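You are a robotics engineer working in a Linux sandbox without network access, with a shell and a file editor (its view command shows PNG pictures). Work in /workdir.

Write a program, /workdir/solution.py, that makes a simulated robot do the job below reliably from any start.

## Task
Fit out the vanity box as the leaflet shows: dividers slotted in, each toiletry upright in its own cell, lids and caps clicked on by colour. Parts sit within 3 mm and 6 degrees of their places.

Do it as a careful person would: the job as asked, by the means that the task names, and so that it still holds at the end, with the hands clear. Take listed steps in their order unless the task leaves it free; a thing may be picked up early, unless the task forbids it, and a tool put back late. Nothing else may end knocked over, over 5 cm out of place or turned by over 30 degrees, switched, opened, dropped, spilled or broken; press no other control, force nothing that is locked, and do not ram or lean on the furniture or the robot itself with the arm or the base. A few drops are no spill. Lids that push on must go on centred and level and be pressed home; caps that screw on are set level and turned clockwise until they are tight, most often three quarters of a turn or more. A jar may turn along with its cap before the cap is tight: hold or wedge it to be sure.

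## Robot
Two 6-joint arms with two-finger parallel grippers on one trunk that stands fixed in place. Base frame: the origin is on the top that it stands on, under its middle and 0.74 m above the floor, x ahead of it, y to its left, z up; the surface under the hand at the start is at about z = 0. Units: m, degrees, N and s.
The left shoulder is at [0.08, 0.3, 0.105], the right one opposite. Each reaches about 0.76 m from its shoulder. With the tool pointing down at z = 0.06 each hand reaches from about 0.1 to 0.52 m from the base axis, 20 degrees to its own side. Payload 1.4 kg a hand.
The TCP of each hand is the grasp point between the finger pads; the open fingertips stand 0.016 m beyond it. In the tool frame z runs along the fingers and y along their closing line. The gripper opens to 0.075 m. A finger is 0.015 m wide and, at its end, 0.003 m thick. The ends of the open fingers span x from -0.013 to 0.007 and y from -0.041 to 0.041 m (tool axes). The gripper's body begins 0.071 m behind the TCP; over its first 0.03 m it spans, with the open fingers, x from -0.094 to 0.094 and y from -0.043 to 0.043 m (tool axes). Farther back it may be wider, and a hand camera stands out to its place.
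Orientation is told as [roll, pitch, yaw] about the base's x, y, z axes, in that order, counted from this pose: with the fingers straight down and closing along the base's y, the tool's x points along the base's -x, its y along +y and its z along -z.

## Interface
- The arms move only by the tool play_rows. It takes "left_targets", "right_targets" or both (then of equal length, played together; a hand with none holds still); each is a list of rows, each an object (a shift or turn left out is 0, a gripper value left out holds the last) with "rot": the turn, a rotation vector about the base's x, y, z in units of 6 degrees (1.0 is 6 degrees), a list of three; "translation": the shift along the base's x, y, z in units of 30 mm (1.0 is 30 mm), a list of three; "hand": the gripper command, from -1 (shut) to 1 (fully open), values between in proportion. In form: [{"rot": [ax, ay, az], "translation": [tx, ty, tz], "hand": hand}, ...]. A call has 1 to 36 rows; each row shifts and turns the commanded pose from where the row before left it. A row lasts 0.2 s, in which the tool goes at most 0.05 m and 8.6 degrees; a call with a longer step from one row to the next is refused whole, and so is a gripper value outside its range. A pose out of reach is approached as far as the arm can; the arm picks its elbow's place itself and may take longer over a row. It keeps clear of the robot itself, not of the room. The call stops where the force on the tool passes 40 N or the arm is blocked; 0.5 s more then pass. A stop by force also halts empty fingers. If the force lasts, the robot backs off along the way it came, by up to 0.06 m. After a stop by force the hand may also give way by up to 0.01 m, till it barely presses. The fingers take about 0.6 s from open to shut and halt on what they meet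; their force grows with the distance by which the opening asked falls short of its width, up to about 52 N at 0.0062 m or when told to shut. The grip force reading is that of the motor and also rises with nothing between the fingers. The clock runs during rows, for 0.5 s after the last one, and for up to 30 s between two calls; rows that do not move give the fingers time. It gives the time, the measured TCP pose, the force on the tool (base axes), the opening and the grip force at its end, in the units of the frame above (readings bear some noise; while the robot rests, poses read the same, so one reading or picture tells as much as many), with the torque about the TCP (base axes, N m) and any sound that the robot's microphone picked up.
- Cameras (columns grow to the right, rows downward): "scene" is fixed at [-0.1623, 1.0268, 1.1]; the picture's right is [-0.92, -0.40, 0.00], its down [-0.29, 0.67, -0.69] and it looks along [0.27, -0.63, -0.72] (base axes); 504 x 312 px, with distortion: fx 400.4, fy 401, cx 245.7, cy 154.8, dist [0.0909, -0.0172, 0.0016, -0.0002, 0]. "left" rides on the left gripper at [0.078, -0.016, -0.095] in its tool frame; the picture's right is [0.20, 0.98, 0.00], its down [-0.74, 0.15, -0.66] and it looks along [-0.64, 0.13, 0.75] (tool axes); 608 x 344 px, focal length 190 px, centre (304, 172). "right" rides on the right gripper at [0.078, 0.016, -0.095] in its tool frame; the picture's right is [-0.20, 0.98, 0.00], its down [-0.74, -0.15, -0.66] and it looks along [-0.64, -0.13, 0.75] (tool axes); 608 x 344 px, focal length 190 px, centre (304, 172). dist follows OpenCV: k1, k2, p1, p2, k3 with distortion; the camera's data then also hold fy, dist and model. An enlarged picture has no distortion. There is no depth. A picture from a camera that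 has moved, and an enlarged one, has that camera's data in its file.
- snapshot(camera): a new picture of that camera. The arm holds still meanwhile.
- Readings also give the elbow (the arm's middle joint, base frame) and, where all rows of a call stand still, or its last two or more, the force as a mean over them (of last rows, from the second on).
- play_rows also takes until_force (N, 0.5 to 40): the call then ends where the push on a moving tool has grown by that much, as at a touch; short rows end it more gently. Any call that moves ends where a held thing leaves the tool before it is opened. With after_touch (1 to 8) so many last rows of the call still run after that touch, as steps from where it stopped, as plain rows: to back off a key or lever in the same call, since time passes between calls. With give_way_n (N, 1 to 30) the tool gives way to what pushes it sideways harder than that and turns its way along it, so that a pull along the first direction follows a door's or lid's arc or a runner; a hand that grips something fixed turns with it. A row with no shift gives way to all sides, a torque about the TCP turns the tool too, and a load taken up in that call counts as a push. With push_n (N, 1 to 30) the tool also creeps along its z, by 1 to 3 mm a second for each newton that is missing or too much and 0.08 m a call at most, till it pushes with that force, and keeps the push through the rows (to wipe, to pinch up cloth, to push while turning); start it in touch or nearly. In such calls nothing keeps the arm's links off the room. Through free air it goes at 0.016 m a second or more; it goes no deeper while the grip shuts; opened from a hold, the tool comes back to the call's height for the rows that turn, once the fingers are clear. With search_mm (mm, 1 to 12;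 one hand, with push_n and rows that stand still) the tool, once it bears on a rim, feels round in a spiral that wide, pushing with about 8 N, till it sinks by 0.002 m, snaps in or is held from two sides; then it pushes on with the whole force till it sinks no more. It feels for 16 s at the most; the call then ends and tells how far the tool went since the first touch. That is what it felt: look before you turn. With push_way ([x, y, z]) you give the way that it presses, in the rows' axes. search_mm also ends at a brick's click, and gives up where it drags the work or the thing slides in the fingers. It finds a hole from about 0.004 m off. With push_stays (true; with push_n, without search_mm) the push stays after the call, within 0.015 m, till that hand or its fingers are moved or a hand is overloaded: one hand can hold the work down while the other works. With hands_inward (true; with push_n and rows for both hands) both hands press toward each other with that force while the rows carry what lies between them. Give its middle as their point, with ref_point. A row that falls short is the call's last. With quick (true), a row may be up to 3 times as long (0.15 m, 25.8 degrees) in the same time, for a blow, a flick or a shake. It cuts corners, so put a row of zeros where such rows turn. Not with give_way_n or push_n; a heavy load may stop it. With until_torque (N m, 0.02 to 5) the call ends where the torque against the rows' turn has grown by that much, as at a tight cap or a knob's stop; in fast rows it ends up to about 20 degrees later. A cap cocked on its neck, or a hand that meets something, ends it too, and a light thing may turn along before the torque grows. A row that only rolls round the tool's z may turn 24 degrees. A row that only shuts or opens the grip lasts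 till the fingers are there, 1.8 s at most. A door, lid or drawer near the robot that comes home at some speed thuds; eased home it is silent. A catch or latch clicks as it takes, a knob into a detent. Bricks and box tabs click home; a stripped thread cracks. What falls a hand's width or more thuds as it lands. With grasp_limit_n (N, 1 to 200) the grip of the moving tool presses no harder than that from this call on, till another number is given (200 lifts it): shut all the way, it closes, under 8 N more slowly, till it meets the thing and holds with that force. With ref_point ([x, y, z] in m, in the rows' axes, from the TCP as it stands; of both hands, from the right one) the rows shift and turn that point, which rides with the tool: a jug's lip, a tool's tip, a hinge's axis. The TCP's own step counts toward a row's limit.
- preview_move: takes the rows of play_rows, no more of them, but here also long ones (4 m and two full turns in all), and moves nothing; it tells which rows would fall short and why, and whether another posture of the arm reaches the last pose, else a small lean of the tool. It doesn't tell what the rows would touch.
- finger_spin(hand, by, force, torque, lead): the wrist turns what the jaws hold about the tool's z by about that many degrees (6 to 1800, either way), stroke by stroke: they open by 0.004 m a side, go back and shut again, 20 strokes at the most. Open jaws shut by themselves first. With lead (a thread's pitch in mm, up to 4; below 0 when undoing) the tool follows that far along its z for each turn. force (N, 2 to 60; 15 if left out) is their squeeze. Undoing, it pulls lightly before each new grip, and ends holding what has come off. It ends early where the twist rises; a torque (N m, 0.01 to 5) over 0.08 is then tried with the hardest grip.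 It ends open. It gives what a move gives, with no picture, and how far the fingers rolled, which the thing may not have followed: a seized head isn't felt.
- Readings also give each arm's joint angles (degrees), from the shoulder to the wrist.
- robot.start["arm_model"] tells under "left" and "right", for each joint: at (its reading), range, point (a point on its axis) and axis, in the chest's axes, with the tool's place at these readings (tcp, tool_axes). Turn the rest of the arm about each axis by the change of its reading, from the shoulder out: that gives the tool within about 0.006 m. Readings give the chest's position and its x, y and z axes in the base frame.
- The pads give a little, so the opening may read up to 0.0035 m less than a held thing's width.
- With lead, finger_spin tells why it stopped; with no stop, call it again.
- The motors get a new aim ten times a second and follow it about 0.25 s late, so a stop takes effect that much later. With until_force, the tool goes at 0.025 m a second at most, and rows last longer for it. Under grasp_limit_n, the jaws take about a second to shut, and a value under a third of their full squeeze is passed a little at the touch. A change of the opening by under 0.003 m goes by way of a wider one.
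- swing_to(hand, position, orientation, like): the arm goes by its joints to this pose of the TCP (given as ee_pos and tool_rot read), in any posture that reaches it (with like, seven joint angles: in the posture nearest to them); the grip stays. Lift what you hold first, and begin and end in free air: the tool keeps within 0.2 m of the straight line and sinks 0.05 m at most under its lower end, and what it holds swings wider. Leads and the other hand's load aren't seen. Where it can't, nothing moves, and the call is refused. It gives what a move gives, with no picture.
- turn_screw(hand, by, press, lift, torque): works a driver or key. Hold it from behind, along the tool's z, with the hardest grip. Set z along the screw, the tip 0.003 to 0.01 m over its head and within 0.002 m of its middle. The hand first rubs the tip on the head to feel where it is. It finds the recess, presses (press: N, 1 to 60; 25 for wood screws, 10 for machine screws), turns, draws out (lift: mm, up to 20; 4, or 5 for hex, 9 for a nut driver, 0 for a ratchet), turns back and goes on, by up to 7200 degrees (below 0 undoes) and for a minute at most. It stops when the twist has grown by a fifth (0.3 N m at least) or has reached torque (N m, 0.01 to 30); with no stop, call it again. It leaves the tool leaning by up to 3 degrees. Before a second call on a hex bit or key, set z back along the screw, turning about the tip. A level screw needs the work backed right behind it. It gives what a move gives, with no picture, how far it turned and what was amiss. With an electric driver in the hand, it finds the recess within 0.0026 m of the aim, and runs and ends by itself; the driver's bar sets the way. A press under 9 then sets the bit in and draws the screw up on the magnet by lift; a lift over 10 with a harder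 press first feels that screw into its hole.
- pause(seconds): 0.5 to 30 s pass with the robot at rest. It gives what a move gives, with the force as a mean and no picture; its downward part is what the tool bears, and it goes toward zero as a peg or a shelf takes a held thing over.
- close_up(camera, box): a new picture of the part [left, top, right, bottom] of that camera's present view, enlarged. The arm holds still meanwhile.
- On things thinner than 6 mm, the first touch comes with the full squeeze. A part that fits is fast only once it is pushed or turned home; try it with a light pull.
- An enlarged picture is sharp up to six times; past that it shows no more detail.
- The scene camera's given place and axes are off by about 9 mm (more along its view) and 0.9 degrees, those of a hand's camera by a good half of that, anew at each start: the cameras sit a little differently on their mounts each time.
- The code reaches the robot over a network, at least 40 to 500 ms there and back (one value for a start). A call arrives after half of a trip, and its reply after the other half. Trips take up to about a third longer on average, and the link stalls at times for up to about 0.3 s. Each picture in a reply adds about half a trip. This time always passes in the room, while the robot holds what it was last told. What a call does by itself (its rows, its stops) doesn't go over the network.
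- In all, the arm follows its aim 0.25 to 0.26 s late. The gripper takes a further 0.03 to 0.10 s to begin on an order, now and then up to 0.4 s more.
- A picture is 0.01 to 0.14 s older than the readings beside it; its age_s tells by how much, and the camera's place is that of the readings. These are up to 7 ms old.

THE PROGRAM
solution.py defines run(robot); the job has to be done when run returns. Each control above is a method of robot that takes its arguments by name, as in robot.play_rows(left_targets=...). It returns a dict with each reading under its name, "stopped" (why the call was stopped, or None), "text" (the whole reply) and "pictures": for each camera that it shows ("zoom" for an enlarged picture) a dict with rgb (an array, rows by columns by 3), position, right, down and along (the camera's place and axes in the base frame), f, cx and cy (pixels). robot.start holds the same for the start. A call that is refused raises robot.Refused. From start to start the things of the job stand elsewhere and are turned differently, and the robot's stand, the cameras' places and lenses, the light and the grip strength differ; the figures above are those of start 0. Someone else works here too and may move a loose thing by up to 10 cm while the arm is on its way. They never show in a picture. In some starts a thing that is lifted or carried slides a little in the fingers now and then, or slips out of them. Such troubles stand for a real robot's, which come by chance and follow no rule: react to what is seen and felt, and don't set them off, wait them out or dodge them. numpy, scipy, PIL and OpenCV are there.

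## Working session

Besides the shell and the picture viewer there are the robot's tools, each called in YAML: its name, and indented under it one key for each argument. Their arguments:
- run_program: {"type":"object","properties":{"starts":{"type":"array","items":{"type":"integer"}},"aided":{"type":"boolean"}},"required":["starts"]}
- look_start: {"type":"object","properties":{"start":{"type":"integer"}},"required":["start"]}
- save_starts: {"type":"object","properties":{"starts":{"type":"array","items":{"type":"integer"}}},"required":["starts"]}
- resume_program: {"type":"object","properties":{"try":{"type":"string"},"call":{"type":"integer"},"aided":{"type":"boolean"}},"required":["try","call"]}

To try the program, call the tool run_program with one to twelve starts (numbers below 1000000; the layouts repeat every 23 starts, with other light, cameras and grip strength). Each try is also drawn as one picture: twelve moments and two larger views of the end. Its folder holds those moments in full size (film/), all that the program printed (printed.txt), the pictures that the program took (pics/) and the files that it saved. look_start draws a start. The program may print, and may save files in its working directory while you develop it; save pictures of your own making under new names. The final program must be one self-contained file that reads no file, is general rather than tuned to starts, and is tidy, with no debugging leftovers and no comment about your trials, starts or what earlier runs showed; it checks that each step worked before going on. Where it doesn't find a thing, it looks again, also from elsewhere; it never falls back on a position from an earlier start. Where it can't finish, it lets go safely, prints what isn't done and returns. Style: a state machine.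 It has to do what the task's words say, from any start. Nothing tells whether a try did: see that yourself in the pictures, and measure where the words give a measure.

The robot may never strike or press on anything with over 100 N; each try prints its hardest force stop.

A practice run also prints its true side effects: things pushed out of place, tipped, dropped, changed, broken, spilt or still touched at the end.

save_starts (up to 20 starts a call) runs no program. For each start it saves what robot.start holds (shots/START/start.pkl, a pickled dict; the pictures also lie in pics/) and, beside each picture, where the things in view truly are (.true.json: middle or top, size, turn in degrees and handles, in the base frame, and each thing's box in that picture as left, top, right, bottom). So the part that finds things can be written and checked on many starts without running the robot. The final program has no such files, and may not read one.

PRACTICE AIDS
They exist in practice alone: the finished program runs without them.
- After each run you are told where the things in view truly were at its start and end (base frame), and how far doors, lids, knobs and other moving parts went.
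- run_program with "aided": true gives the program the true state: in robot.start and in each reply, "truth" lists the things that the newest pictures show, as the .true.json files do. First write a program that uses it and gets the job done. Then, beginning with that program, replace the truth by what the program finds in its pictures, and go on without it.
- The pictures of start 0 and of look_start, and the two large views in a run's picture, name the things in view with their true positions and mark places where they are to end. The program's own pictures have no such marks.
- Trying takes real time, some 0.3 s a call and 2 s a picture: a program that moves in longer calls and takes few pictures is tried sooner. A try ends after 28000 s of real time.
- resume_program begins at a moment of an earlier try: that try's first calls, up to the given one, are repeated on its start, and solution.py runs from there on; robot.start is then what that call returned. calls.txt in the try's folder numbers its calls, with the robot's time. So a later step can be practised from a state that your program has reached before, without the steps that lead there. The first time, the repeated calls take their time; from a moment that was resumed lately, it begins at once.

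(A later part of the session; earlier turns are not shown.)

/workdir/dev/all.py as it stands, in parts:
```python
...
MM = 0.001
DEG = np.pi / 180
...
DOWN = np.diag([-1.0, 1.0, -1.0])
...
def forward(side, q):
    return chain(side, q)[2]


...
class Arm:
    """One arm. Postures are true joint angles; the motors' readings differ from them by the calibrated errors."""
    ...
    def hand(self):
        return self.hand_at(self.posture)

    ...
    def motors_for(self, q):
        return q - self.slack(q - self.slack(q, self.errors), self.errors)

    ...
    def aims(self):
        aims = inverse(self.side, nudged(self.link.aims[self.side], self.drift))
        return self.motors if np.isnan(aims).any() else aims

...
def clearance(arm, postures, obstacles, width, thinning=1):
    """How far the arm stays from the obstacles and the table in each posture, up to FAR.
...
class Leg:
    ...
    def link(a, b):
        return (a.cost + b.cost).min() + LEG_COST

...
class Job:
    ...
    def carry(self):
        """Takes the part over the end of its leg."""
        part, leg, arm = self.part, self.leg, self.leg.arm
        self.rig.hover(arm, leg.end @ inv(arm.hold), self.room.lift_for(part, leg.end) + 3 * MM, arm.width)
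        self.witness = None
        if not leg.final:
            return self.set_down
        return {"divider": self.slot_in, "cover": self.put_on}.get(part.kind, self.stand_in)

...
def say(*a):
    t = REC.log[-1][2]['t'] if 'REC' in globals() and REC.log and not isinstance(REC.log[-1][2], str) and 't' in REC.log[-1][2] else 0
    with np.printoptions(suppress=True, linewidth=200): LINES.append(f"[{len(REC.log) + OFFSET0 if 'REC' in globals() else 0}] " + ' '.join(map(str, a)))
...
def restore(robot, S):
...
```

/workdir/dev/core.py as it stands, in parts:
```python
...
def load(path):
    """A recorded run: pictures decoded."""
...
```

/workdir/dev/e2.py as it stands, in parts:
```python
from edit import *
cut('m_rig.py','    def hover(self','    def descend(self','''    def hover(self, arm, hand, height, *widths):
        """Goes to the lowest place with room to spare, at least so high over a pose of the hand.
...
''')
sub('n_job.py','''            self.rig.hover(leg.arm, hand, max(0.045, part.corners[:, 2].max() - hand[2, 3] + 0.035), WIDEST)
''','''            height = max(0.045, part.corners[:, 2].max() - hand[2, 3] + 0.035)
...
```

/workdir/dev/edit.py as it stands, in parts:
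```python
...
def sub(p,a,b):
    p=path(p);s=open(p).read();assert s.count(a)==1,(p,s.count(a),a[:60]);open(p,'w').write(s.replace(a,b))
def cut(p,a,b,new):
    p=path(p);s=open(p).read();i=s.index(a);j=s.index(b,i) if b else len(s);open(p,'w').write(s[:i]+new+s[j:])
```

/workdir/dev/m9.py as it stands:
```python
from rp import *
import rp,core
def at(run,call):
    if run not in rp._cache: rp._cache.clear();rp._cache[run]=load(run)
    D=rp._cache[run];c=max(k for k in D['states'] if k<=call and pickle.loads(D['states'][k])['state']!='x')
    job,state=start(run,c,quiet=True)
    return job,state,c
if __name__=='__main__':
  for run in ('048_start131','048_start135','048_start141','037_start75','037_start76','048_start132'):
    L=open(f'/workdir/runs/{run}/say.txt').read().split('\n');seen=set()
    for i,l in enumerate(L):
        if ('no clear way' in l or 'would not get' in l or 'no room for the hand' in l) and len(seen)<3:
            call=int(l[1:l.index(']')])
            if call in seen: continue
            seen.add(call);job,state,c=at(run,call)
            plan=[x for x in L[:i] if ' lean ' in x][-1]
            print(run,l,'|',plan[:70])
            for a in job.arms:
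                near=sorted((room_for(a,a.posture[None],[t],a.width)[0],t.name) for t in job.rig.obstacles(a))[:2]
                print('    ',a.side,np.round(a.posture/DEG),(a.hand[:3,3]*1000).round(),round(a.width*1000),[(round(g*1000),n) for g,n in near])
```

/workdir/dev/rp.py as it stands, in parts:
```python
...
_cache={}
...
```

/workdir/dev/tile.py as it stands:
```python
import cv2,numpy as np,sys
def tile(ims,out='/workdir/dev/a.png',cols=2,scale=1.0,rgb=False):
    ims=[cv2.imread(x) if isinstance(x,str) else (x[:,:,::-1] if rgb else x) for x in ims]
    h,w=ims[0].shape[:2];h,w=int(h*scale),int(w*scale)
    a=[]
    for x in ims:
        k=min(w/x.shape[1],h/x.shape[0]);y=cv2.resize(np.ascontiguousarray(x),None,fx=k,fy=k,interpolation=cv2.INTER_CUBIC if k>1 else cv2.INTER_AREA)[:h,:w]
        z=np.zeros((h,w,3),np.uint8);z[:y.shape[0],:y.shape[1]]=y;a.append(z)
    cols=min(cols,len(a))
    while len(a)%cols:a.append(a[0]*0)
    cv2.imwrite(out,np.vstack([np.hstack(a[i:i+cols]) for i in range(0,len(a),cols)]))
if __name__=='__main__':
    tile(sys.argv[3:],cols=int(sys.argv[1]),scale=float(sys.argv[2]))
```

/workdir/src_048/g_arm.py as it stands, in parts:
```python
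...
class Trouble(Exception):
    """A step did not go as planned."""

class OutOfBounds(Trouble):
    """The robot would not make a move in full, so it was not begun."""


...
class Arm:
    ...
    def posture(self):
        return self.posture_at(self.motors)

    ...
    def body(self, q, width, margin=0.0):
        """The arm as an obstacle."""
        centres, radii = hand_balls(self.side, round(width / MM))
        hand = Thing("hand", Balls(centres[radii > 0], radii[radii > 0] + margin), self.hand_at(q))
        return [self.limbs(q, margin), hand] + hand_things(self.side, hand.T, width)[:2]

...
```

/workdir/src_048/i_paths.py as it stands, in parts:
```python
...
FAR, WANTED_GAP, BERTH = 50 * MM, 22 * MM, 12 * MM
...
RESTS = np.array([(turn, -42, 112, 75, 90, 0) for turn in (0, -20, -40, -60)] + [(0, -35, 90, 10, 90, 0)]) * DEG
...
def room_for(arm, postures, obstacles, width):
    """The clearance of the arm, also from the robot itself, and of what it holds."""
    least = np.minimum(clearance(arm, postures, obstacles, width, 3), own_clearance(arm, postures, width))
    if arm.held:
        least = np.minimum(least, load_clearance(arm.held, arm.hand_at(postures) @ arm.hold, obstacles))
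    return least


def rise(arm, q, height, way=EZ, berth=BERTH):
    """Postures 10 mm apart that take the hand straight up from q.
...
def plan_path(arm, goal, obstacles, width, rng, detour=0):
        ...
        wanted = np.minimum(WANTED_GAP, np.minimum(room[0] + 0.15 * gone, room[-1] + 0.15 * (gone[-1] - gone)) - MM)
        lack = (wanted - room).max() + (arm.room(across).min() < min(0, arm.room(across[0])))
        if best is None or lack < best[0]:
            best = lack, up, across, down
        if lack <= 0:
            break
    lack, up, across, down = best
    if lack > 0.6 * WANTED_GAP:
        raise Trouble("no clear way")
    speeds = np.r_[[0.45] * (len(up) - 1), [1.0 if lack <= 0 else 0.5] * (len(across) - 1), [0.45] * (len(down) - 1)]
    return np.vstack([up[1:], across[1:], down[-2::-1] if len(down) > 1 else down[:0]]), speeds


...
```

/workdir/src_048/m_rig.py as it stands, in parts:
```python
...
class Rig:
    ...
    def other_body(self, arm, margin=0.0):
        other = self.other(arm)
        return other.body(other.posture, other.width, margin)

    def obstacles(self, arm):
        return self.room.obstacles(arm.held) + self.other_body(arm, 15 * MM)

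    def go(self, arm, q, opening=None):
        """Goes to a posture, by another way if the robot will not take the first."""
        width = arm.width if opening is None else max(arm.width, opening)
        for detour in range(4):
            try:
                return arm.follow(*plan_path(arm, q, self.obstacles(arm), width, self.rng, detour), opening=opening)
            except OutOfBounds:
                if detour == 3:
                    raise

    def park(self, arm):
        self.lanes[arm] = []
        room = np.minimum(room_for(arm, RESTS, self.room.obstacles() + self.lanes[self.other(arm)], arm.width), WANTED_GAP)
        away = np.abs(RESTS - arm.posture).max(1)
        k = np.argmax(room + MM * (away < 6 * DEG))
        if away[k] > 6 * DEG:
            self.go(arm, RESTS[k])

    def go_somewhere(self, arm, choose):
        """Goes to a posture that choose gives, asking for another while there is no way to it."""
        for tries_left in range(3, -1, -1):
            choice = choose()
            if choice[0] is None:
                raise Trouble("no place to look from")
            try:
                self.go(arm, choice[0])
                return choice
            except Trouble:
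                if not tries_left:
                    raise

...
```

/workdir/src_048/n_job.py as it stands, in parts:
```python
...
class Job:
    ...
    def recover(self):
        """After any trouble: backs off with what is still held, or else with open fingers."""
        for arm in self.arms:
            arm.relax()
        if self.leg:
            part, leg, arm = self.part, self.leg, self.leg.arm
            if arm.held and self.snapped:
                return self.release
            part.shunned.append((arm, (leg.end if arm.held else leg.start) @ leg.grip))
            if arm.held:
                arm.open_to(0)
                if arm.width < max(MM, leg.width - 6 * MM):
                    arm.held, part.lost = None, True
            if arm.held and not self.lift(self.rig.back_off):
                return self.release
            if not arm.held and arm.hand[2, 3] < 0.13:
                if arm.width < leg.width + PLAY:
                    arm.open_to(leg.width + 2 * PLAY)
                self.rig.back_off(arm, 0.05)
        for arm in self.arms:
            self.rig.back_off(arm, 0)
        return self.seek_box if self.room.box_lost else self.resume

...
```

```bash
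cd /workdir/dev; cat edit.py; grep -n "no clear way\|OutOfBounds" ../src/*.py
cat > e_fix.py <<'EOF'
from edit import *
sub('g_arm.py','''class OutOfBounds(Trouble):
    """The robot would not make a move in full, so it was not begun."""
''','''class NoWay(Trouble):
    """There is no clear way for a move, so it was not begun."""


class OutOfBounds(NoWay):
    """The robot would not make a move in full, so it was not begun."""
''')
sub('i_paths.py','raise Trouble("no clear way")','raise NoWay("no clear way")')
sub('m_rig.py','''    def go(self, arm, q, opening=None):
        """Goes to a posture, by another way if the robot will not take the first."""
''','''    def travel(self, arm, q, opening=None):
        """Goes to a posture, by another way if the robot will not take the first."""
''')
cut('m_rig.py','    def park(self, arm):','    def go_somewhere(','''    def go(self, arm, q, opening=None):
        """Goes to a posture. Where there is no way, the other arm goes to a rest first, if it is free to."""
        try:
            self.travel(arm, q, opening)
        except NoWay:
            other = self.other(arm)
            rest = None if other.held else self.rest_for(other)
            if rest is None:
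                raise
            say("make room", other.side)  # dev
            self.travel(other, rest)
            self.travel(arm, q, opening)

    def rest_for(self, arm):
        """A rest clear of the other arm, of its way up and of its lane; None if the arm is at one."""
        other = self.other(arm)
        way_up = [thing for q in rise(other, other.posture, 0.12)[::4] for thing in other.body(q, other.width, 15 * MM)]
        room = room_for(arm, RESTS, self.room.obstacles() + self.other_body(arm), arm.width)
        apart = np.minimum(room, room_for(arm, RESTS, way_up + self.lanes[other], arm.width))
        there = np.abs(RESTS - arm.posture).max(1) < 6 * DEG
        k = np.argmax(np.minimum(apart, WANTED_GAP) + MM * there + 10 * np.minimum(room - 8 * MM, 0))
        return None if there[k] else RESTS[k]

    def park(self, arm):
        self.lanes[arm] = []
        rest = self.rest_for(arm)
        if rest is not None:
            self.go(arm, rest)

''')
EOF
python3 e_fix.py; cd ..; sed -n 28,80p src/m_rig.py; cat build.sh; cat dev/core.py | head -40
```

```text
def path(p): return '/workdir/src/'+p+('' if p.endswith('.py') else '.py')
def sub(p,a,b):
    p=path(p);s=open(p).read();assert s.count(a)==1,(p,s.count(a),a[:60]);open(p,'w').write(s.replace(a,b))
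def cut(p,a,b,new):
    p=path(p);s=open(p).read();i=s.index(a);j=s.index(b,i) if b else len(s);open(p,'w').write(s[:i]+new+s[j:])
../src/g_arm.py:9:class OutOfBounds(Trouble):
../src/g_arm.py:178:                raise OutOfBounds("the robot would not get there")
../src/i_paths.py:157:        raise Trouble("no clear way")
../src/m_rig.py:39:            except OutOfBounds:
../src/m_rig.py:111:            raise OutOfBounds("a pose is out of reach")
../src/m_rig.py:119:            with suppress(OutOfBounds):
../src/m_rig.py:121:        raise OutOfBounds("the hand cannot go up")
../src/m_rig.py:129:            with suppress(OutOfBounds):
        return other.body(other.posture, other.width, margin)

    def obstacles(self, arm):
        return self.room.obstacles(arm.held) + self.other_body(arm, 15 * MM)

    def travel(self, arm, q, opening=None):
        """Goes to a posture, by another way if the robot will not take the first."""
        width = arm.width if opening is None else max(arm.width, opening)
        for detour in range(4):
            try:
                return arm.follow(*plan_path(arm, q, self.obstacles(arm), width, self.rng, detour), opening=opening)
            except OutOfBounds:
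                if detour == 3:
                    raise

    def go(self, arm, q, opening=None):
        """Goes to a posture. Where there is no way, the other arm goes to a rest first, if it is free to."""
        try:
            self.travel(arm, q, opening)
        except NoWay:
            other = self.other(arm)
            rest = None if other.held else self.rest_for(other)
            if rest is None:
                raise
            say("make room", other.side)  # dev
            self.travel(other, rest)
            self.travel(arm, q, opening)

    def rest_for(self, arm):
        """A rest clear of the other arm, of its way up and of its lane; None if the arm is at one."""
        other = self.other(arm)
        way_up = [thing for q in rise(other, other.posture, 0.12)[::4] for thing in other.body(q, other.width, 15 * MM)]
        room = room_for(arm, RESTS, self.room.obstacles() + self.other_body(arm), arm.width)
        apart = np.minimum(room, room_for(arm, RESTS, way_up + self.lanes[other], arm.width))
        there = np.abs(RESTS - arm.posture).max(1) < 6 * DEG
        k = np.argmax(np.minimum(apart, WANTED_GAP) + MM * there + 10 * np.minimum(room - 8 * MM, 0))
        return None if there[k] else RESTS[k]

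    def park(self, arm):
        self.lanes[arm] = []
        rest = self.rest_for(arm)
        if rest is not None:
            self.go(arm, rest)

    def go_somewhere(self, arm, choose):
        """Goes to a posture that choose gives, asking for another while there is no way to it."""
        for tries_left in range(3, -1, -1):
            choice = choose()
            if choice[0] is None:
                raise Trouble("no place to look from")
            try:
                self.go(arm, choice[0])
                return choice
#!/bin/bash
# build.sh -> final solution.py ;  build.sh dev [extra.py ...] -> development build with hooks and the recorder
cd /workdir; if [ $# = 0 ]; then cat src/*.py | grep -v '  # dev$' > solution.py; else shift; cat src/*.py dev/hooks.py "$@" dev/recorder.py > solution.py; fi
python3 -c "import ast;ast.parse(open('/workdir/solution.py').read())"
import glob,os,sys,pickle
sys.path.insert(0,'/workdir/dev')
from tile import tile
exec(compile(''.join(open(f).read() for f in sorted(glob.glob('/workdir/src/*.py'))+['/workdir/dev/hooks.py']),'/workdir/dev/all.py','exec'))
open('/workdir/dev/all.py','w').write(''.join(open(f).read() for f in sorted(glob.glob('/workdir/src/*.py'))+['/workdir/dev/hooks.py']))
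np.set_printoptions(suppress=True,linewidth=170,precision=3)
def picT(c): 
    U,_,V=np.linalg.svd(np.array([c['right'],c['down'],c['along']]).T); return pose(c['position'],U@V)
def readT(r,side): return pose(r[side+'_ee_pos'],Rotation.from_euler('xyz',r[side+'_tool_rot'],degrees=True).as_matrix()@np.diag([-1.,1,-1]))
def draw(view,things,world,scale=2,gamma=0.8):
    im=cv2.resize(np.uint8(255*(view.rgb/255)**gamma),None,fx=scale,fy=scale,interpolation=cv2.INTER_CUBIC)
    for t in things:
        P,uv,ac,pa,_=expected_edges(view,t,world,500)
        for u in uv: cv2.circle(im,tuple(np.int32(np.round(((u+0.5)*scale-0.5)*16))),12,(255,0,255),-1,cv2.LINE_AA,4)
    return im
class Lazy(dict):
    def __init__(s,p,path): super().__init__(p);s.path=path
    def __getitem__(s,k):
        v=super().__getitem__(k)
        if k!='rgb': return v
        f=open(s.path+'/pics.bin','rb');f.seek(v[0]);return cv2.imdecode(np.frombuffer(f.read(v[1]),np.uint8),1)
def load(path):
    """A recorded run: pictures decoded."""
    if not os.path.exists(path): path=sorted(glob.glob(f'/workdir/runs/{path}*'))[0]
    D=pickle.load(open(path+'/log.pkl','rb'))
    for r in [D['start']]+[e[2] for e in D['log']]:
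        if not isinstance(r,str):
            for k,p in r['pictures'].items():
                if isinstance(p['rgb'],tuple): r['pictures'][k]=Lazy(p,path)
                else: p['rgb']=cv2.imdecode(p['rgb'],1)
    return D
class Replay:
    """Answers the program's calls from a recorded run."""
    class Refused(Exception): pass
    class End(BaseException): pass
    def __init__(s,D,upto=None): s.start,s.log,s.i,s.upto=D['start'],D['log'],0,upto or len(D['log'])
    def __getattr__(s,name):
        def call(**k):
            if s.i>=s.upto or s.log[s.i][0]!=name: raise s.End(f'{s.i} {name}')
            r=s.log[s.i][2];s.i+=1
```

```bash
cd /workdir/dev; cat > z5.py <<'EOF'
"""Plays the first moves of a state kinematically, up to its first picture."""
from core import *
import core
class Rob:
    class Refused(Exception): pass
class R: log=[]
class Stop_(BaseException): pass
core.REC=R;core.checkpoint=lambda j,s:None;core.say=lambda *a:print('     say',*a) if a[0]=='make room' else None
def teleport(arm,q):
    T=forward(arm.side,arm.motors_for(q));r=arm.link.reading
    r[arm.side+'_ee_pos']=T[:3,3].tolist();r[arm.side+'_tool_rot']=Rotation.from_matrix(T[:3,:3]@DOWN).as_euler('xyz',degrees=True).tolist()
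    arm.link.aims[arm.side]=T
    if arm.held: arm.held.T=arm.hand@arm.hold
JOB=[None]
def follow(arm,postures,speeds=1.0,opening=None,**k):
    P=np.array(postures);rig=JOB[0].rig
    if not len(P): return
    g=clearance(arm,P,rig.other_body(arm),arm.width).min();o=room_for(arm,P,rig.room.obstacles(arm.held),arm.width).min()
    print('     ',arm.side,'->',(P[-1]/DEG).round(),'gap to arm',round(g*1e3),'room',round(o*1e3))
    teleport(arm,P[-1])
    if opening is not None: arm.link.reading[arm.side+'_width']=opening
def look(s,*a,**k): raise Stop_
def open_to(s,w,**k): s.link.reading[s.side+'_width']=w
Arm.follow=follow;Arm.look=look;Arm.open_to=open_to
if __name__=='__main__':
  last=None
  for spec in sys.argv[1:]:
    run,call=spec.split('@');call=int(call)
    if run!=last: D=pickle.load(open(sorted(glob.glob(f'/workdir/runs/{run}'))[0]+'/log.pkl','rb'));last=run
    c=max(k for k in D['states'] if k<=call)
    job,state=restore(Rob(),pickle.loads(D['states'][c]));JOB[0]=job
    if state.__name__ in('recover','resume','choose'):
        job.part=job.part or next(p for p in job.room.parts if not p.placed);job.part.shunned=job.part.shunned[:-1];state=job.approach
    print('==',spec,c,state.__name__,job.part and job.part.name,[(a.side,(a.posture/DEG).round()) for a in job.arms])
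    try: state()
    except Stop_: print('      ok')
    except Exception as e: print('  EXC',repr(e))
EOF
grep -n "" ../runs/048_start132/say.txt | grep -v drift | awk -F'[][]' '$2>=690 && $2<=714' | cut -c1-170
python3 z5.py 048_start131@191 048_start131@193 048_start141@138 037_start76@1011 048_start132@705 048_start132@700 048_start132@718 048_start135@733 2>&1 | cut -c1-200
```

```text
575:[695] register 0.71/1525 [-1.9  0.6  0.2  0.2 -0.2  0.2]
576:[697] line up 1 [ 0.2 -0.3 -0.1 -0.5 -0.4  0.3]
577:[697] == release t=1155
579:[700] == check t=1158
580:[702] register 0.73/673 [ 1.1 -0.8 -0.1  0.   0.1  0.2]
581:[704] register 0.72/1885 [-8.7 -1.2  1.6  0.6 -0.6  1.2]
582:[705] inspect ['0.43/1037']
583:[705] check True [ 1.4  0.3 -0.1 -0.1  0.2  0.2] TRUE [-0.1  1.6  0. ]
584:[705] == choose t=1160
585:[705] == approach t=1160
586:[705] cold cream pot right  [10.   0.8  3. ] lean 0 [ 0.  0. 28.]
588:[709] preview right (row 2: the arm would meet the other arm; short by 0.006 m and 0.0 degrees; another postur 37
589:[710] preview right (row 2: the arm would meet the other arm; short by 0.006 m and 0.0 degrees; another postur 37
590:[711] preview right (row 2: the arm would meet the other arm; short by 0.006 m and 0.0 degrees; another postur 37
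591:[712] preview right (row 2: the arm would meet the other arm; short by 0.006 m and 0.0 degrees; another postur 37
592:[712] TROUBLE the robot would not get there
593:[712] == recover t=1183
594:[713] preview right (row 2: the arm would meet the other arm; short by 0.004 m and 0.0 degrees; another postur 10
595:[714] preview right (row 2: the arm would meet the other arm; short by 0.004 m and 0.0 degrees; another postur 10
== 048_start131@191 191 approach short divider [('left', array([ 33.,  -4., 121.,  62.,  90., -61.])), ('right', array([ 87.,  14., 111.,   2., 134.,  72.]))]
     say make room left
      left -> [  0. -42. 112.  75.  90.   0.] gap to arm 32 room 24
      right -> [  0. -42. 112.  75.  90.   0.] gap to arm 50 room 44
      left -> [-48.   0. 113.  61.  96.  43.] gap to arm 50 room 50
      ok
== 048_start131@193 193 approach short divider [('left', array([ 33.,  -5., 111.,  74.,  90., -61.])), ('right', array([ 87.,  14., 111.,   2., 134.,  72.]))]
     say make room left
      left -> [  0. -42. 112.  75.  90.   0.] gap to arm 26 room 46
      right -> [  0. -42. 112.  75.  90.   0.] gap to arm 50 room 44
      left -> [-48.   0. 113.  61.  96.  43.] gap to arm 50 room 50
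      ok
== 048_start141@138 138 approach long divider [('left', array([ 59.,  44.,  57.,  78.,  89., -26.])), ('right', array([ 90., -35., 157.,  -6., 155., 113.]))]
     say make room left
      left -> [  0. -42. 112.  75.  90.   0.] gap to arm 50 room 24
      right -> [  0. -42. 112.  75.  90.   0.] gap to arm 50 room 47
      left -> [ 14. -25. 132.  72.  82. -77.] gap to arm 50 room 31
      ok
== 037_start76@1011 1011 approach face clay lid [('left', array([18., 21., 85., 73., 82., 96.])), ('right', array([ 57.,   2., 109.,  24., 104.,  96.]))]
      right -> [  0. -35.  90.  10.  90.   0.] gap to arm 50 room 50
      left -> [ 70.  60.  37.  64.  71. 116.] gap to arm 45 room 23
      ok
== 048_start132@705 705 approach cold cream pot [('left', array([-30.,  -1., 111.,  80.,  42., -45.])), ('right', array([ 72.,  43.,  51.,  55., 125.,  44.]))]
      left -> [-40. -42. 112.  75.  90.   0.] gap to arm 50 room 41
      right -> [-16.   5. 107.  67.  89.  75.] gap to arm 50 room 23
      ok
== 048_start132@700 700 check henna carton [('left', array([-30.,  -1., 111.,  80.,  42., -45.])), ('right', array([ 72.,  43.,  51.,  55., 125.,  44.]))]
      ok
== 048_start132@718 718 approach cold cream pot [('left', array([ -0., -42., 112.,  75.,  90.,   0.])), ('right', array([ 72.,  43.,  50.,  56., 125.,  44.]))]
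      left -> [-20. -42. 112.  75.  90.   0.] gap to arm 2 room 43
      right -> [-16.   5. 107.  67.  89.  75.] gap to arm 50 room 37
      ok
== 048_start135@733 733 approach balm pot [('left', array([ -7., -16., 101.,  70.,  86., -49.])), ('right', array([ 78.,  39.,  65.,  38., 115.,  28.]))]
      left -> [-40. -42. 112.  75.  90.   0.] gap to arm 50 room 47
      right -> [ 10. -24. 131.  69. 125.  83.] gap to arm 50 room 12
      ok
```

```bash
cd /workdir/dev; cat > z6.py <<'EOF'
from z5 import *
import z5,io,contextlib,collections,re,time
cnt=collections.Counter();t0=time.time()
for run in sys.argv[1:]:
    D=pickle.load(open(f'/workdir/runs/{run}/log.pkl','rb'))
    for c in sorted(D['states']):
        s=pickle.loads(D['states'][c])
        if s['state'] not in('carry','review','finish','stand_in','put_on','slot_in','approach'): continue
        if time.time()-t0>150: break
        job,state=restore(Rob(),s);JOB[0]=job
        f=io.StringIO();res='ok'
        with contextlib.redirect_stdout(f):
            try: state()
            except Stop_: pass
            except Exception as e: res=repr(e)
        t=f.getvalue();cnt[state.__name__,res]+=1
        g=[int(x) for x in re.findall(r'gap to arm (-?\d+)',t)]
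        cnt['high']+=len(re.findall(r'-35\.  90\.  10',t))
        if res!='ok' or 'make room' in t or (g and min(g)<15): print(run,c,state.__name__,res,t)
print(cnt)
EOF
(python3 z6.py 047_start123 047_start126 047_start128 047_start129 > z6a.txt 2>&1 &) ; grep -v "drift\|register\|line up\|held" ../runs/048_start137/say.txt | grep -n "cold cream pot\|TROUBLE\|DROP\|drop\|seek" | cut -c1-170 | tail -30; echo; grep -v "drift\|register\|line up\|held" ../runs/048_start138/say.txt | grep -n "face clay lid\|TROUBLE\|DROP\|drop\|seek" | cut -c1-170 | tail -30; cat ../runs/048_start137/printed.txt ../runs/048_start138/printed.txt | tail -30
```

```text
9:[87] found cold cream pot [1.02 0.6  0.41 0.4  0.39]
225:[678] DROP henna carton [ 0.036 -0.037  0.09 ]
226:[679] TROUBLE test drop
230:[680] == seek t=929
254:[730] cold cream pot right final [8.3 1.7 3. ] lean 35 [-6.  0. 52.]
261:[743] DROP cold cream pot [ 0.075 -0.013  0.098]
262:[744] TROUBLE test drop
266:[745] == seek t=1033
267:[755] found cold cream pot [ 0.6  -0.03]
268:[770] found cold cream pot [0.6]
269:[804] found cold cream pot [0.6  0.52 0.17]
270:[841] found cold cream pot [ 0.6   0.01  0.01 -0.06]
272:[841] == seek t=1223
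273:[879] found cold cream pot [0.6  0.24 0.21 0.2  0.19]
274:[916] found cold cream pot [ 0.6   0.07  0.04  0.01 -0.  ]

14:[92] found face clay lid [1.41 1.41 0.6 ]
240:[670] DROP henna carton [-0.024  0.002  0.11 ]
241:[671] TROUBLE test drop
331:[927] face clay lid left final [7.5 2.1 2. ] lean -16 [ 3.  0. 20.]
338:[942] DROP face clay lid [ 0.045 -0.034  0.111]
339:[943] TROUBLE test drop
343:[944] == seek t=1423
344:[955] found face clay lid [0.64 0.6  0.58 0.53 0.39]
347:[955] face clay lid left final [7.7 2.2 3.2] lean 0 [ 0.  0. 17.]
349:[960] == seek t=1459
350:[969] found face clay lid [0.74 0.74 0.6  0.45 0.26]
353:[969] face clay lid left final [11.   4.9  3.2] lean 8 [-2.  0. 21.]
355:[972] == seek t=1482
356:[982] found face clay lid [1.07 0.98 0.91 0.88 0.85]
359:[982] face clay lid left final [9.5 4.2 3.2] lean 8 [-2.  0. 20.]
361:[985] == seek t=1508
362:[998] found face clay lid [ 0.66  0.6   0.43  0.23 -0.02]
365:[998] == seek t=1534
366:[1011] found face clay lid [0.6  0.26 0.25 0.24 0.22]
367:[1023] found face clay lid [0.6  0.21 0.08]
368:[1060] found face clay lid [0.6  0.59 0.3  0.23 0.1 ]
369:[1096] found face clay lid [0.6  0.41 0.4  0.32 0.17]
carry, henna carton: test drop
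carry, cold cream pot: test drop
Not done: cold cream pot, cold cream lid
calls 1174 pics 301 real 2342 cpu 228 MB 549
carry, henna carton: test drop
carry, face clay lid: test drop
Not done: face clay lid
calls 1131 pics 275 real 2389 cpu 251 MB 482
```

```bash
cd /workdir/dev; grep -n "def bound" -A12 ../src/k_room.py; grep -n "def find_walls" -A25 ../src/k_room.py; grep -n "def find_part" -A42 ../src/k_room.py; python3 - <<'EOF'
from m9 import *
job,state,c=at('048_start137',845)
r=job.room
print(r.table,r.back,r.right,r.box.T[:3,3],r.leaflet.T[:3,3],[b.T[:3,3] for b in r.boards])
EOF
ls ../runs/048_start137 ../runs/048_start137/film; cat z6a.txt
```

```text
79:    def bound(self, back, right):
80-        """Sets where the walls begin."""
81-        self.back, self.right = back, right
82-        self.top = table_top(*self.table)
83-        self.walls = [slab("wall", (back / MM + 5, 1500), (-1500, 1500), (0, 1200)),
84-                      slab("wall", (-900, 1500), (-1500, right / MM - 5), (0, 1200)),
85-                      slab("next table", (-200, 900), (right / MM + 1210, 1800), (0, 120))]
86-
87-    @property
88-    def table(self):
89-        """Two opposite corners of the table."""
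90-        return np.array([-0.04, self.right]), np.array([self.back, self.right + 1.2])
91-
168:    def find_walls(self, shots):
169-        """The walls begin where a dark skirting runs along the table."""
170-        xs, ys = np.arange(0, 0.9, 0.005), self.box.T[1, 3] - np.arange(-0.55, 0.85, 0.005)
171-        votes, seen = tally(self.evidence(shots), ["skirting"], xs, ys, [0.0])[..., 0]
172-        beside = np.abs(np.abs(ys - self.box.T[1, 3]) - 0.42) < 0.1
173-        back = np.flatnonzero((votes[:, beside].sum(1) > 0.35 * seen[:, beside].sum(1) + 5) & (xs > 0.55))
174-        right = np.flatnonzero((votes[20:120].sum(0) > 0.4 * seen[20:120].sum(0) + 5) & (ys < min(-0.37, self.box.T[1, 3] - 0.5)))
175-        self.bound(xs[back[0]] if len(back) else self.back, ys[right[0]] if len(right) else self.right)
176-
177-    def fit_fixture(self, thing, evidence, poses, least):
178-        """Gives a thing that stands flat the one of the poses at which its edges fit best, if they fit well enough."""
179-        found = [(least, None)]
180-        for thing.T in poses:
181-            shots = [each.view for each in self.best_of(evidence, thing, thing.centre, 6)]
182-            fit = self.refine(thing, shots, firmness((25, 25, 0.1), (0.01, 0.01, 5)), ((2, 6), (2, 4), (1, 4), (0, 4), (0, 2.5)))
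183-            found.append((fit.share[thing], thing.T))
184-        thing.T = max(found, key=lambda each: each[0])[1]
185-
186-    def find_leaflet(self, shots):
187-        """Its foot is a line with paper right behind it and none before it."""
188-        evidence = self.evidence(shots, self.leaflet)
189-        xs, ys = np.arange(0.36, self.back, 0.005), self.box.T[1, 3] + np.arange(-0.5, 0.5, 0.005)
190-        votes, seen = tally(evidence, ["paper"], xs, ys, [7 * MM])[..., 0]
191-        pattern = np.full((11, 95), -1.0)
192-        pattern[5:, 5:-5] = 1
193-        score = cv2.filter2D(votes / (seen + 1), -1, pattern, borderType=cv2.BORDER_CONSTANT)
213:    def find_part(self, part, shots, low, high, level=BOARD_TOP):
214-        """Seeks a part within an area, up to some level in mm, by its paints; its edges decide among the best poses."""
215-        evidence = self.evidence(shots, part)
216-        tried = [(0.6, None)]
217-        for place in likely_places(evidence, part, low, high, 4):
218-            found = self.candidates(evidence, part, [place], (0.0, level * MM))
219-            for merit, part.T, best in found[:3]:
220-                if merit > max(found[0][0] - 0.25, tried[0][0] - 0.9):
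221-                    fit = self.refine(part, [each.view for each in best[:5]], firmness((6, 6, 4), 15))
222-                    edges = fit.share[part] * min(1, fit.length[part] / (20000 * part.reach)) ** 0.5
223-                    misses = sum(norm(part.centre - point) < 0.03 for point in part.missed_at)
224-                    tried.append((weigh(best, part, part.T[None])[0] + edges - 0.15 * misses, part.T))
225-                    tried.sort(key=lambda each: -each[0])
226-        say("found", part.name, np.round([each[0] for each in tried[:5]], 2))  # dev
227-        part.T = tried[0][1]
228-        if part.T is not None:
229-            self.ground(part)
230-            part.top_known = part.lettering is None
231-
232-    def laid_flat(self, part, T):
233-        """The pose nearest to T at which a part rests flat on what is under its middle."""
234-        up, centre = T[2, :3], apply(T, part.middle)
235-        if part.round:
236-            face = np.sign(up[2]) * EZ if abs(up[2]) > 0.7 else unit(up * [1, 1, 0])
237-        else:
238-            face = np.sign(up) * (np.abs(up) == np.abs(up).max())
239-        level = FLOOR if self.in_box(centre) else BOARD_TOP * (self.off_boards(centre) < 6 * MM)
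240-        return grounded(part, centre[None], (rot(turn_between(T[:3, :3] @ face, EZ)) @ T[:3, :3])[None], [level * MM])[0]
241-
242-    def recognise(self, part, shot):
243-        """The pose at which a close view shows a part near where it was last seen, or None.
244-
245-        A flat rest is preferred. The colour of a glossy cover is trusted less than that of other parts.
246-        """
247-        def trial(T, error, firm, bonus=0.0):
248-            thing = part.at(T)
249-            fit = Fit([shot], self.things(part) + [thing], {thing: firm}, (), stages_for(shot, thing, error))
250-            return fit.share[thing] + bonus, fit.length[thing], weigh(evidence, part, thing.T[None])[0], thing.T
251-
252-        evidence, foot = self.evidence([shot], part), part.corners[:, 2].min()
253-        if part.kind == "divider" and self.stands_upright(part):
254-            tried = [trial(part.T, 8, firmness((4, 4, 2), (0.03, 0.7, 1.5), part.T))]
255-        else:
(array([-0.04 , -0.834]), array([0.68 , 0.366])) 0.68 -0.8344851665042566 [ 0.311 -0.19  -0.   ] [ 0.479 -0.201  0.   ] [array([ 0.283,  0.104, -0.   ]), array([ 0.29 , -0.521,  0.   ])]
../runs/048_start137:
calls.txt
film
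film.png
log.pkl
pics
pics.bin
printed.txt
say.txt
solution.py

../runs/048_start137/film:
00_0s.png
01_44s.png
02_90s.png
03_140s.png
04_274s.png
05_379s.png
06_589s.png
07_809s.png
08_1004s.png
09_1177s.png
10_1458s.png
11_1703s.png
```

```bash
cd /workdir/dev; cat z6a.txt; python3 - <<'EOF'
from m9 import *
import rp
run='048_start137'
job,state,c=at(run,841)
D=rp._cache[run]
# truth of cold cream pot along the run
for i,(n,k,r,_) in enumerate(D['log']):
    if i>742 and i<920 and not isinstance(r,str) and r.get('truth') and n in('snapshot','close_up'):
        t=[x for x in r['truth'] if 'cold cream pot' in str(x.get('name',''))]
        if t: print(i,{k:v for k,v in t[0].items() if k!='name'})
EOF
```

```text
747 {'centre': [0.258, -0.23, 0.171], 'size': [0.047, 0.047, 0.055], 'yaw': 124.0, 'tilt': 37, 'foot_top_z': [0.135, 0.207]}
750 {'centre': [0.332, -0.376, 0.174], 'size': [0.047, 0.047, 0.055], 'yaw': -40.0, 'tilt': 80, 'foot_top_z': [0.136, 0.211]}
754 {'centre': [0.405, -0.363, 0.268], 'size': [0.047, 0.047, 0.055], 'yaw': -128.0, 'tilt': 46, 'foot_top_z': [0.228, 0.308]}
759 {'centre': [0.215, -0.299, 0.185], 'size': [0.047, 0.047, 0.055], 'yaw': 151.0, 'tilt': 1, 'foot_top_z': [0.157, 0.213]}
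764 {'centre': [0.279, -0.23, 0.171], 'size': [0.047, 0.047, 0.055], 'yaw': -112.0, 'tilt': 78, 'foot_top_z': [0.133, 0.209]}
769 {'centre': [0.214, -0.297, 0.186], 'size': [0.047, 0.047, 0.055], 'yaw': 151.0, 'tilt': 1, 'foot_top_z': [0.158, 0.214]}
772 {'centre': [0.214, -0.297, 0.187], 'size': [0.047, 0.047, 0.055], 'yaw': 151.0, 'tilt': 1, 'foot_top_z': [0.159, 0.215]}
775 {'centre': [0.214, -0.297, 0.187], 'size': [0.047, 0.047, 0.055], 'yaw': 151.0, 'tilt': 1, 'foot_top_z': [0.159, 0.215]}
778 {'centre': [0.214, -0.297, 0.187], 'size': [0.047, 0.047, 0.055], 'yaw': 151.0, 'tilt': 1, 'foot_top_z': [0.159, 0.215]}
781 {'centre': [0.215, -0.297, 0.187], 'size': [0.047, 0.047, 0.055], 'yaw': 151.0, 'tilt': 1, 'foot_top_z': [0.159, 0.215]}
784 {'centre': [0.215, -0.297, 0.188], 'size': [0.047, 0.047, 0.055], 'yaw': 151.0, 'tilt': 1, 'foot_top_z': [0.16, 0.216]}
790 {'centre': [0.23, -0.613, 0.143], 'size': [0.047, 0.047, 0.055], 'yaw': -178.0, 'tilt': 73, 'foot_top_z': [0.104, 0.182]}
793 {'centre': [0.352, -0.349, 0.23], 'size': [0.047, 0.047, 0.055], 'yaw': -120.0, 'tilt': 79, 'foot_top_z': [0.195, 0.266]}
797 {'centre': [0.372, -0.63, 0.224], 'size': [0.047, 0.047, 0.055], 'yaw': -59.0, 'tilt': 83, 'foot_top_z': [0.191, 0.256]}
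800 {'centre': [0.178, -0.001, 0.229], 'size': [0.047, 0.047, 0.055], 'yaw': 118.0, 'tilt': 66, 'foot_top_z': [0.195, 0.263]}
803 {'centre': [0.045, -0.518, 0.159], 'size': [0.047, 0.047, 0.055], 'yaw': 142.0, 'tilt': 42, 'foot_top_z': [0.116, 0.201]}
808 {'centre': [0.211, -0.297, 0.184], 'size': [0.047, 0.047, 0.055], 'yaw': 151.0, 'tilt': 0, 'foot_top_z': [0.156, 0.212]}
811 {'centre': [0.211, -0.297, 0.184], 'size': [0.047, 0.047, 0.055], 'yaw': 151.0, 'tilt': 0, 'foot_top_z': [0.156, 0.212]}
814 {'centre': [0.211, -0.297, 0.184], 'size': [0.047, 0.047, 0.055], 'yaw': 151.0, 'tilt': 0, 'foot_top_z': [0.156, 0.211]}
817 {'centre': [0.211, -0.297, 0.184], 'size': [0.047, 0.047, 0.055], 'yaw': 151.0, 'tilt': 0, 'foot_top_z': [0.156, 0.211]}
821 {'centre': [0.211, -0.297, 0.183], 'size': [0.047, 0.047, 0.055], 'yaw': 151.0, 'tilt': 0, 'foot_top_z': [0.156, 0.211]}
827 {'centre': [0.319, -0.31, 0.248], 'size': [0.047, 0.047, 0.055], 'yaw': 30.0, 'tilt': 63, 'foot_top_z': [0.214, 0.281]}
830 {'centre': [0.207, -0.592, 0.166], 'size': [0.047, 0.047, 0.055], 'yaw': -72.0, 'tilt': 71, 'foot_top_z': [0.126, 0.205]}
833 {'centre': [0.326, -0.38, 0.266], 'size': [0.047, 0.047, 0.055], 'yaw': -20.0, 'tilt': 79, 'foot_top_z': [0.235, 0.297]}
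836 {'centre': [0.347, -0.339, 0.251], 'size': [0.047, 0.047, 0.055], 'yaw': 31.0, 'tilt': 81, 'foot_top_z': [0.223, 0.279]}
840 {'centre': [0.433, -0.057, 0.16], 'size': [0.047, 0.047, 0.055], 'yaw': -95.0, 'tilt': 70, 'foot_top_z': [0.119, 0.2]}
845 {'centre': [0.218, -0.294, 0.189], 'size': [0.047, 0.047, 0.055], 'yaw': 151.0, 'tilt': 1, 'foot_top_z': [0.161, 0.217]}
848 {'centre': [0.218, -0.294, 0.189], 'size': [0.047, 0.047, 0.055], 'yaw': 151.0, 'tilt': 1, 'foot_top_z': [0.161, 0.217]}
852 {'centre': [0.218, -0.295, 0.188], 'size': [0.047, 0.047, 0.055], 'yaw': 151.0, 'tilt': 1, 'foot_top_z': [0.16, 0.217]}
856 {'centre': [0.218, -0.295, 0.188], 'size': [0.047, 0.047, 0.055], 'yaw': 151.0, 'tilt': 1, 'foot_top_z': [0.16, 0.216]}
859 {'centre': [0.218, -0.295, 0.188], 'size': [0.047, 0.047, 0.055], 'yaw': 151.0, 'tilt': 1, 'foot_top_z': [0.16, 0.216]}
865 {'centre': [0.231, -0.526, 0.221], 'size': [0.047, 0.047, 0.055], 'yaw': -175.0, 'tilt': 59, 'foot_top_z': [0.178, 0.263]}
868 {'centre': [0.203, -0.594, 0.266], 'size': [0.047, 0.047, 0.055], 'yaw': -173.0, 'tilt': 66, 'foot_top_z': [0.224, 0.308]}
871 {'centre': [0.415, -0.48, 0.23], 'size': [0.047, 0.047, 0.055], 'yaw': 41.0, 'tilt': 72, 'foot_top_z': [0.197, 0.262]}
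875 {'centre': [0.328, -0.511, 0.173], 'size': [0.047, 0.047, 0.055], 'yaw': -139.0, 'tilt': 75, 'foot_top_z': [0.138, 0.209]}
878 {'centre': [0.374, 0.033, 0.223], 'size': [0.047, 0.047, 0.055], 'yaw': -85.0, 'tilt': 71, 'foot_top_z': [0.184, 0.262]}
883 {'centre': [0.215, -0.296, 0.189], 'size': [0.047, 0.047, 0.055], 'yaw': 151.0, 'tilt': 2, 'foot_top_z': [0.16, 0.218]}
887 {'centre': [0.214, -0.296, 0.188], 'size': [0.047, 0.047, 0.055], 'yaw': 151.0, 'tilt': 2, 'foot_top_z': [0.16, 0.217]}
891 {'centre': [0.214, -0.296, 0.188], 'size': [0.047, 0.047, 0.055], 'yaw': 151.0, 'tilt': 2, 'foot_top_z': [0.16, 0.217]}
894 {'centre': [0.214, -0.296, 0.188], 'size': [0.047, 0.047, 0.055], 'yaw': 151.0, 'tilt': 2, 'foot_top_z': [0.159, 0.216]}
897 {'centre': [0.214, -0.296, 0.188], 'size': [0.047, 0.047, 0.055], 'yaw': 151.0, 'tilt': 2, 'foot_top_z': [0.159, 0.216]}
903 {'centre': [0.26, -0.539, 0.151], 'size': [0.047, 0.047, 0.055], 'yaw': -46.0, 'tilt': 73, 'foot_top_z': [0.115, 0.187]}
906 {'centre': [0.379, -0.423, 0.235], 'size': [0.047, 0.047, 0.055], 'yaw': -11.0, 'tilt': 71, 'foot_top_z': [0.199, 0.271]}
909 {'centre': [0.353, -0.216, 0.226], 'size': [0.047, 0.047, 0.055], 'yaw': 51.0, 'tilt': 61, 'foot_top_z': [0.189, 0.263]}
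912 {'centre': [0.143, -0.654, 0.182], 'size': [0.047, 0.047, 0.055], 'yaw': -69.0, 'tilt': 57, 'foot_top_z': [0.14, 0.224]}
915 {'centre': [0.343, -0.289, 0.255], 'size': [0.047, 0.047, 0.055], 'yaw': 91.0, 'tilt': 47, 'foot_top_z': [0.213, 0.297]}
918 {'centre': [0.234, -0.635, 0.032], 'size': [0.047, 0.047, 0.055], 'yaw': -124.0, 'tilt': 90, 'foot_top_z': [-0.002, 0.065]}
```

View /workdir/runs/048_start137/film/11_1703s.png

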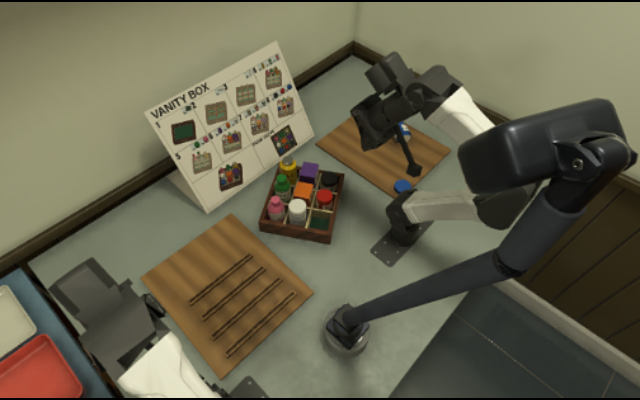

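```bash
cd /workdir/dev; cat xb.py; cat z6a.txt; python3 - <<'EOF'
from m9 import *
import rp
D=load('048_start137')
for i in range(738,750):
    n,k,r,_=D['log'][i]
    if isinstance(r,str) or n=='preview_move': continue
    t=[x for x in r.get('truth') or [] if 'cold cream pot' in str(x.get('name',''))]
    rows=k.get('right_targets') or k.get('left_targets') or [{}]
    print(i,n,[x for x in k if 'targets' in x],rows[0].get('hand'),r.get('right_width'),r.get('right_grip_force'),r.get('right_ee_pos'),r.get('stopped'),t and (t[0]['centre'],t[0]['tilt']))
EOF
```

```text
ATTEMPTS, TROUBLES = 7, 16
_carry = Job.carry
def carry(self):
    part, leg, arm = self.part, self.leg, self.leg.arm
    if not hasattr(self, 'victims'):
        self.dice = np.random.default_rng(int(abs(self.room.box.T[0, 3]) * 1e6))
        self.victims = [self.room.parts[k] for k in (self.dice.choice([5, 6, 7, 8, 9, 10, 11]), self.dice.choice([12, 13, 14, 14, 15, 16, 17]))]
    if leg.final and part in self.victims:
        self.victims.remove(part)
        for _ in range(12):
            spot = apply(self.room.box.T, np.r_[self.dice.uniform(-0.08, 0.08, 2), 0])
            hand = shifted(leg.end @ inv(arm.hold), np.r_[(spot - leg.end[:3, 3])[:2], 0])
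            if arm.room(arm.posture_for(hand)) < 3 * DEG: continue
            try: self.rig.hover(arm, hand, self.room.lift_for(part, leg.end) + 8 * MM, arm.width)
            except Trouble: continue
            say('DROP', part.name, apply(inv(self.room.box.T), part.T[:3, 3]).round(3))
            arm.open_to(leg.width + 0.012)
            raise Trouble('test drop')
    return _carry(self)
Job.carry = carry
738 play_rows ['right_targets'] -1.0 0.0454 54.9 [0.4039, -0.7481, 0.0592] None ([0.407, -0.749, 0.028], 0)
740 play_rows ['right_targets'] None 0.0454 55.1 [0.4066, -0.7496, 0.0855] None ([0.41, -0.752, 0.053], 1)
742 play_rows ['right_targets'] None 0.0454 55.1 [0.3358, -0.255, 0.1514] None ([0.34, -0.257, 0.125], 1)
743 play_rows ['right_targets'] 0.5733333333333333 0.0594 0.0 [0.3372, -0.2546, 0.1523] None ([0.34, -0.257, 0.114], 0)
744 play_rows ['right_targets'] -1.0 0.0384 55.2 [0.3377, -0.2544, 0.1528] None ([0.34, -0.256, 0.114], 0)
746 play_rows ['right_targets'] None 0.0384 54.6 [0.27, -0.2479, 0.2053] None ([0.258, -0.23, 0.171], 37)
747 snapshot [] None None None None None ([0.258, -0.23, 0.171], 37)
749 play_rows ['right_targets'] None 0.0384 54.8 [0.3041, -0.4035, 0.186] None ([0.332, -0.376, 0.174], 80)
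```

```bash
cd /workdir/dev; python3 - <<'EOF'
from edit import *
sub('n_job.py','if arm.width < max(MM, leg.width - 6 * MM):','if arm.width < max(MM, 0.7 * leg.width - 3 * MM):')
EOF
sleep 45; cat z6a.txt | cut -c1-200
```

```text
(no output)
```

```bash
cd /workdir/dev; python3 - <<'EOF'
from m9 import *
D=load('048_start138')
last=None
for i in range(940,1131):
    n,k,r,_=D['log'][i]
    if isinstance(r,str) or n=='preview_move': continue
    t=[x for x in r.get('truth') or [] if 'face clay lid' in str(x.get('name',''))]
    if t and (t[0]['centre'],t[0]['tilt'])!=last:
        last=(t[0]['centre'],t[0]['tilt']);print(i,n,last)
EOF
sleep 60; cat z6a.txt | cut -c1-200
```

```text
047_start126 629 approach ok       left -> [  0. -42. 112.  75.  90.   0.] gap to arm 10 room 40
      right -> [  6.   7. 103.  70.  90. -88.] gap to arm 50 room 39

Counter({('approach', 'ok'): 35, ('carry', 'ok'): 34, ('stand_in', 'ok'): 17, ('slot_in', 'ok'): 8, ('put_on', 'ok'): 7, ('review', 'ok'): 1, 'high': 0})
```

```bash
cd /workdir; ./build.sh; cp -r src src_049; cp solution.py dev/final_049.py; grep -n "say(\|checkpoint\|# dev\|LINES\|true_error\|open(" solution.py | head; awk 'length>132' solution.py | wc -l; wc -l solution.py; python3 -c "
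import importlib.util
s=importlib.util.spec_from_file_location('s','solution.py');m=importlib.util.module_from_spec(s);s.loader.exec_module(m);print(m.run)"; python3 -m pyflakes solution.py 2>&1 | head; pgrep -fa "z6.py"
```

```text
0
2928 solution.py
<function run at 0x7f7f0a8a8a40>
python3.13: No module named pyflakes
```

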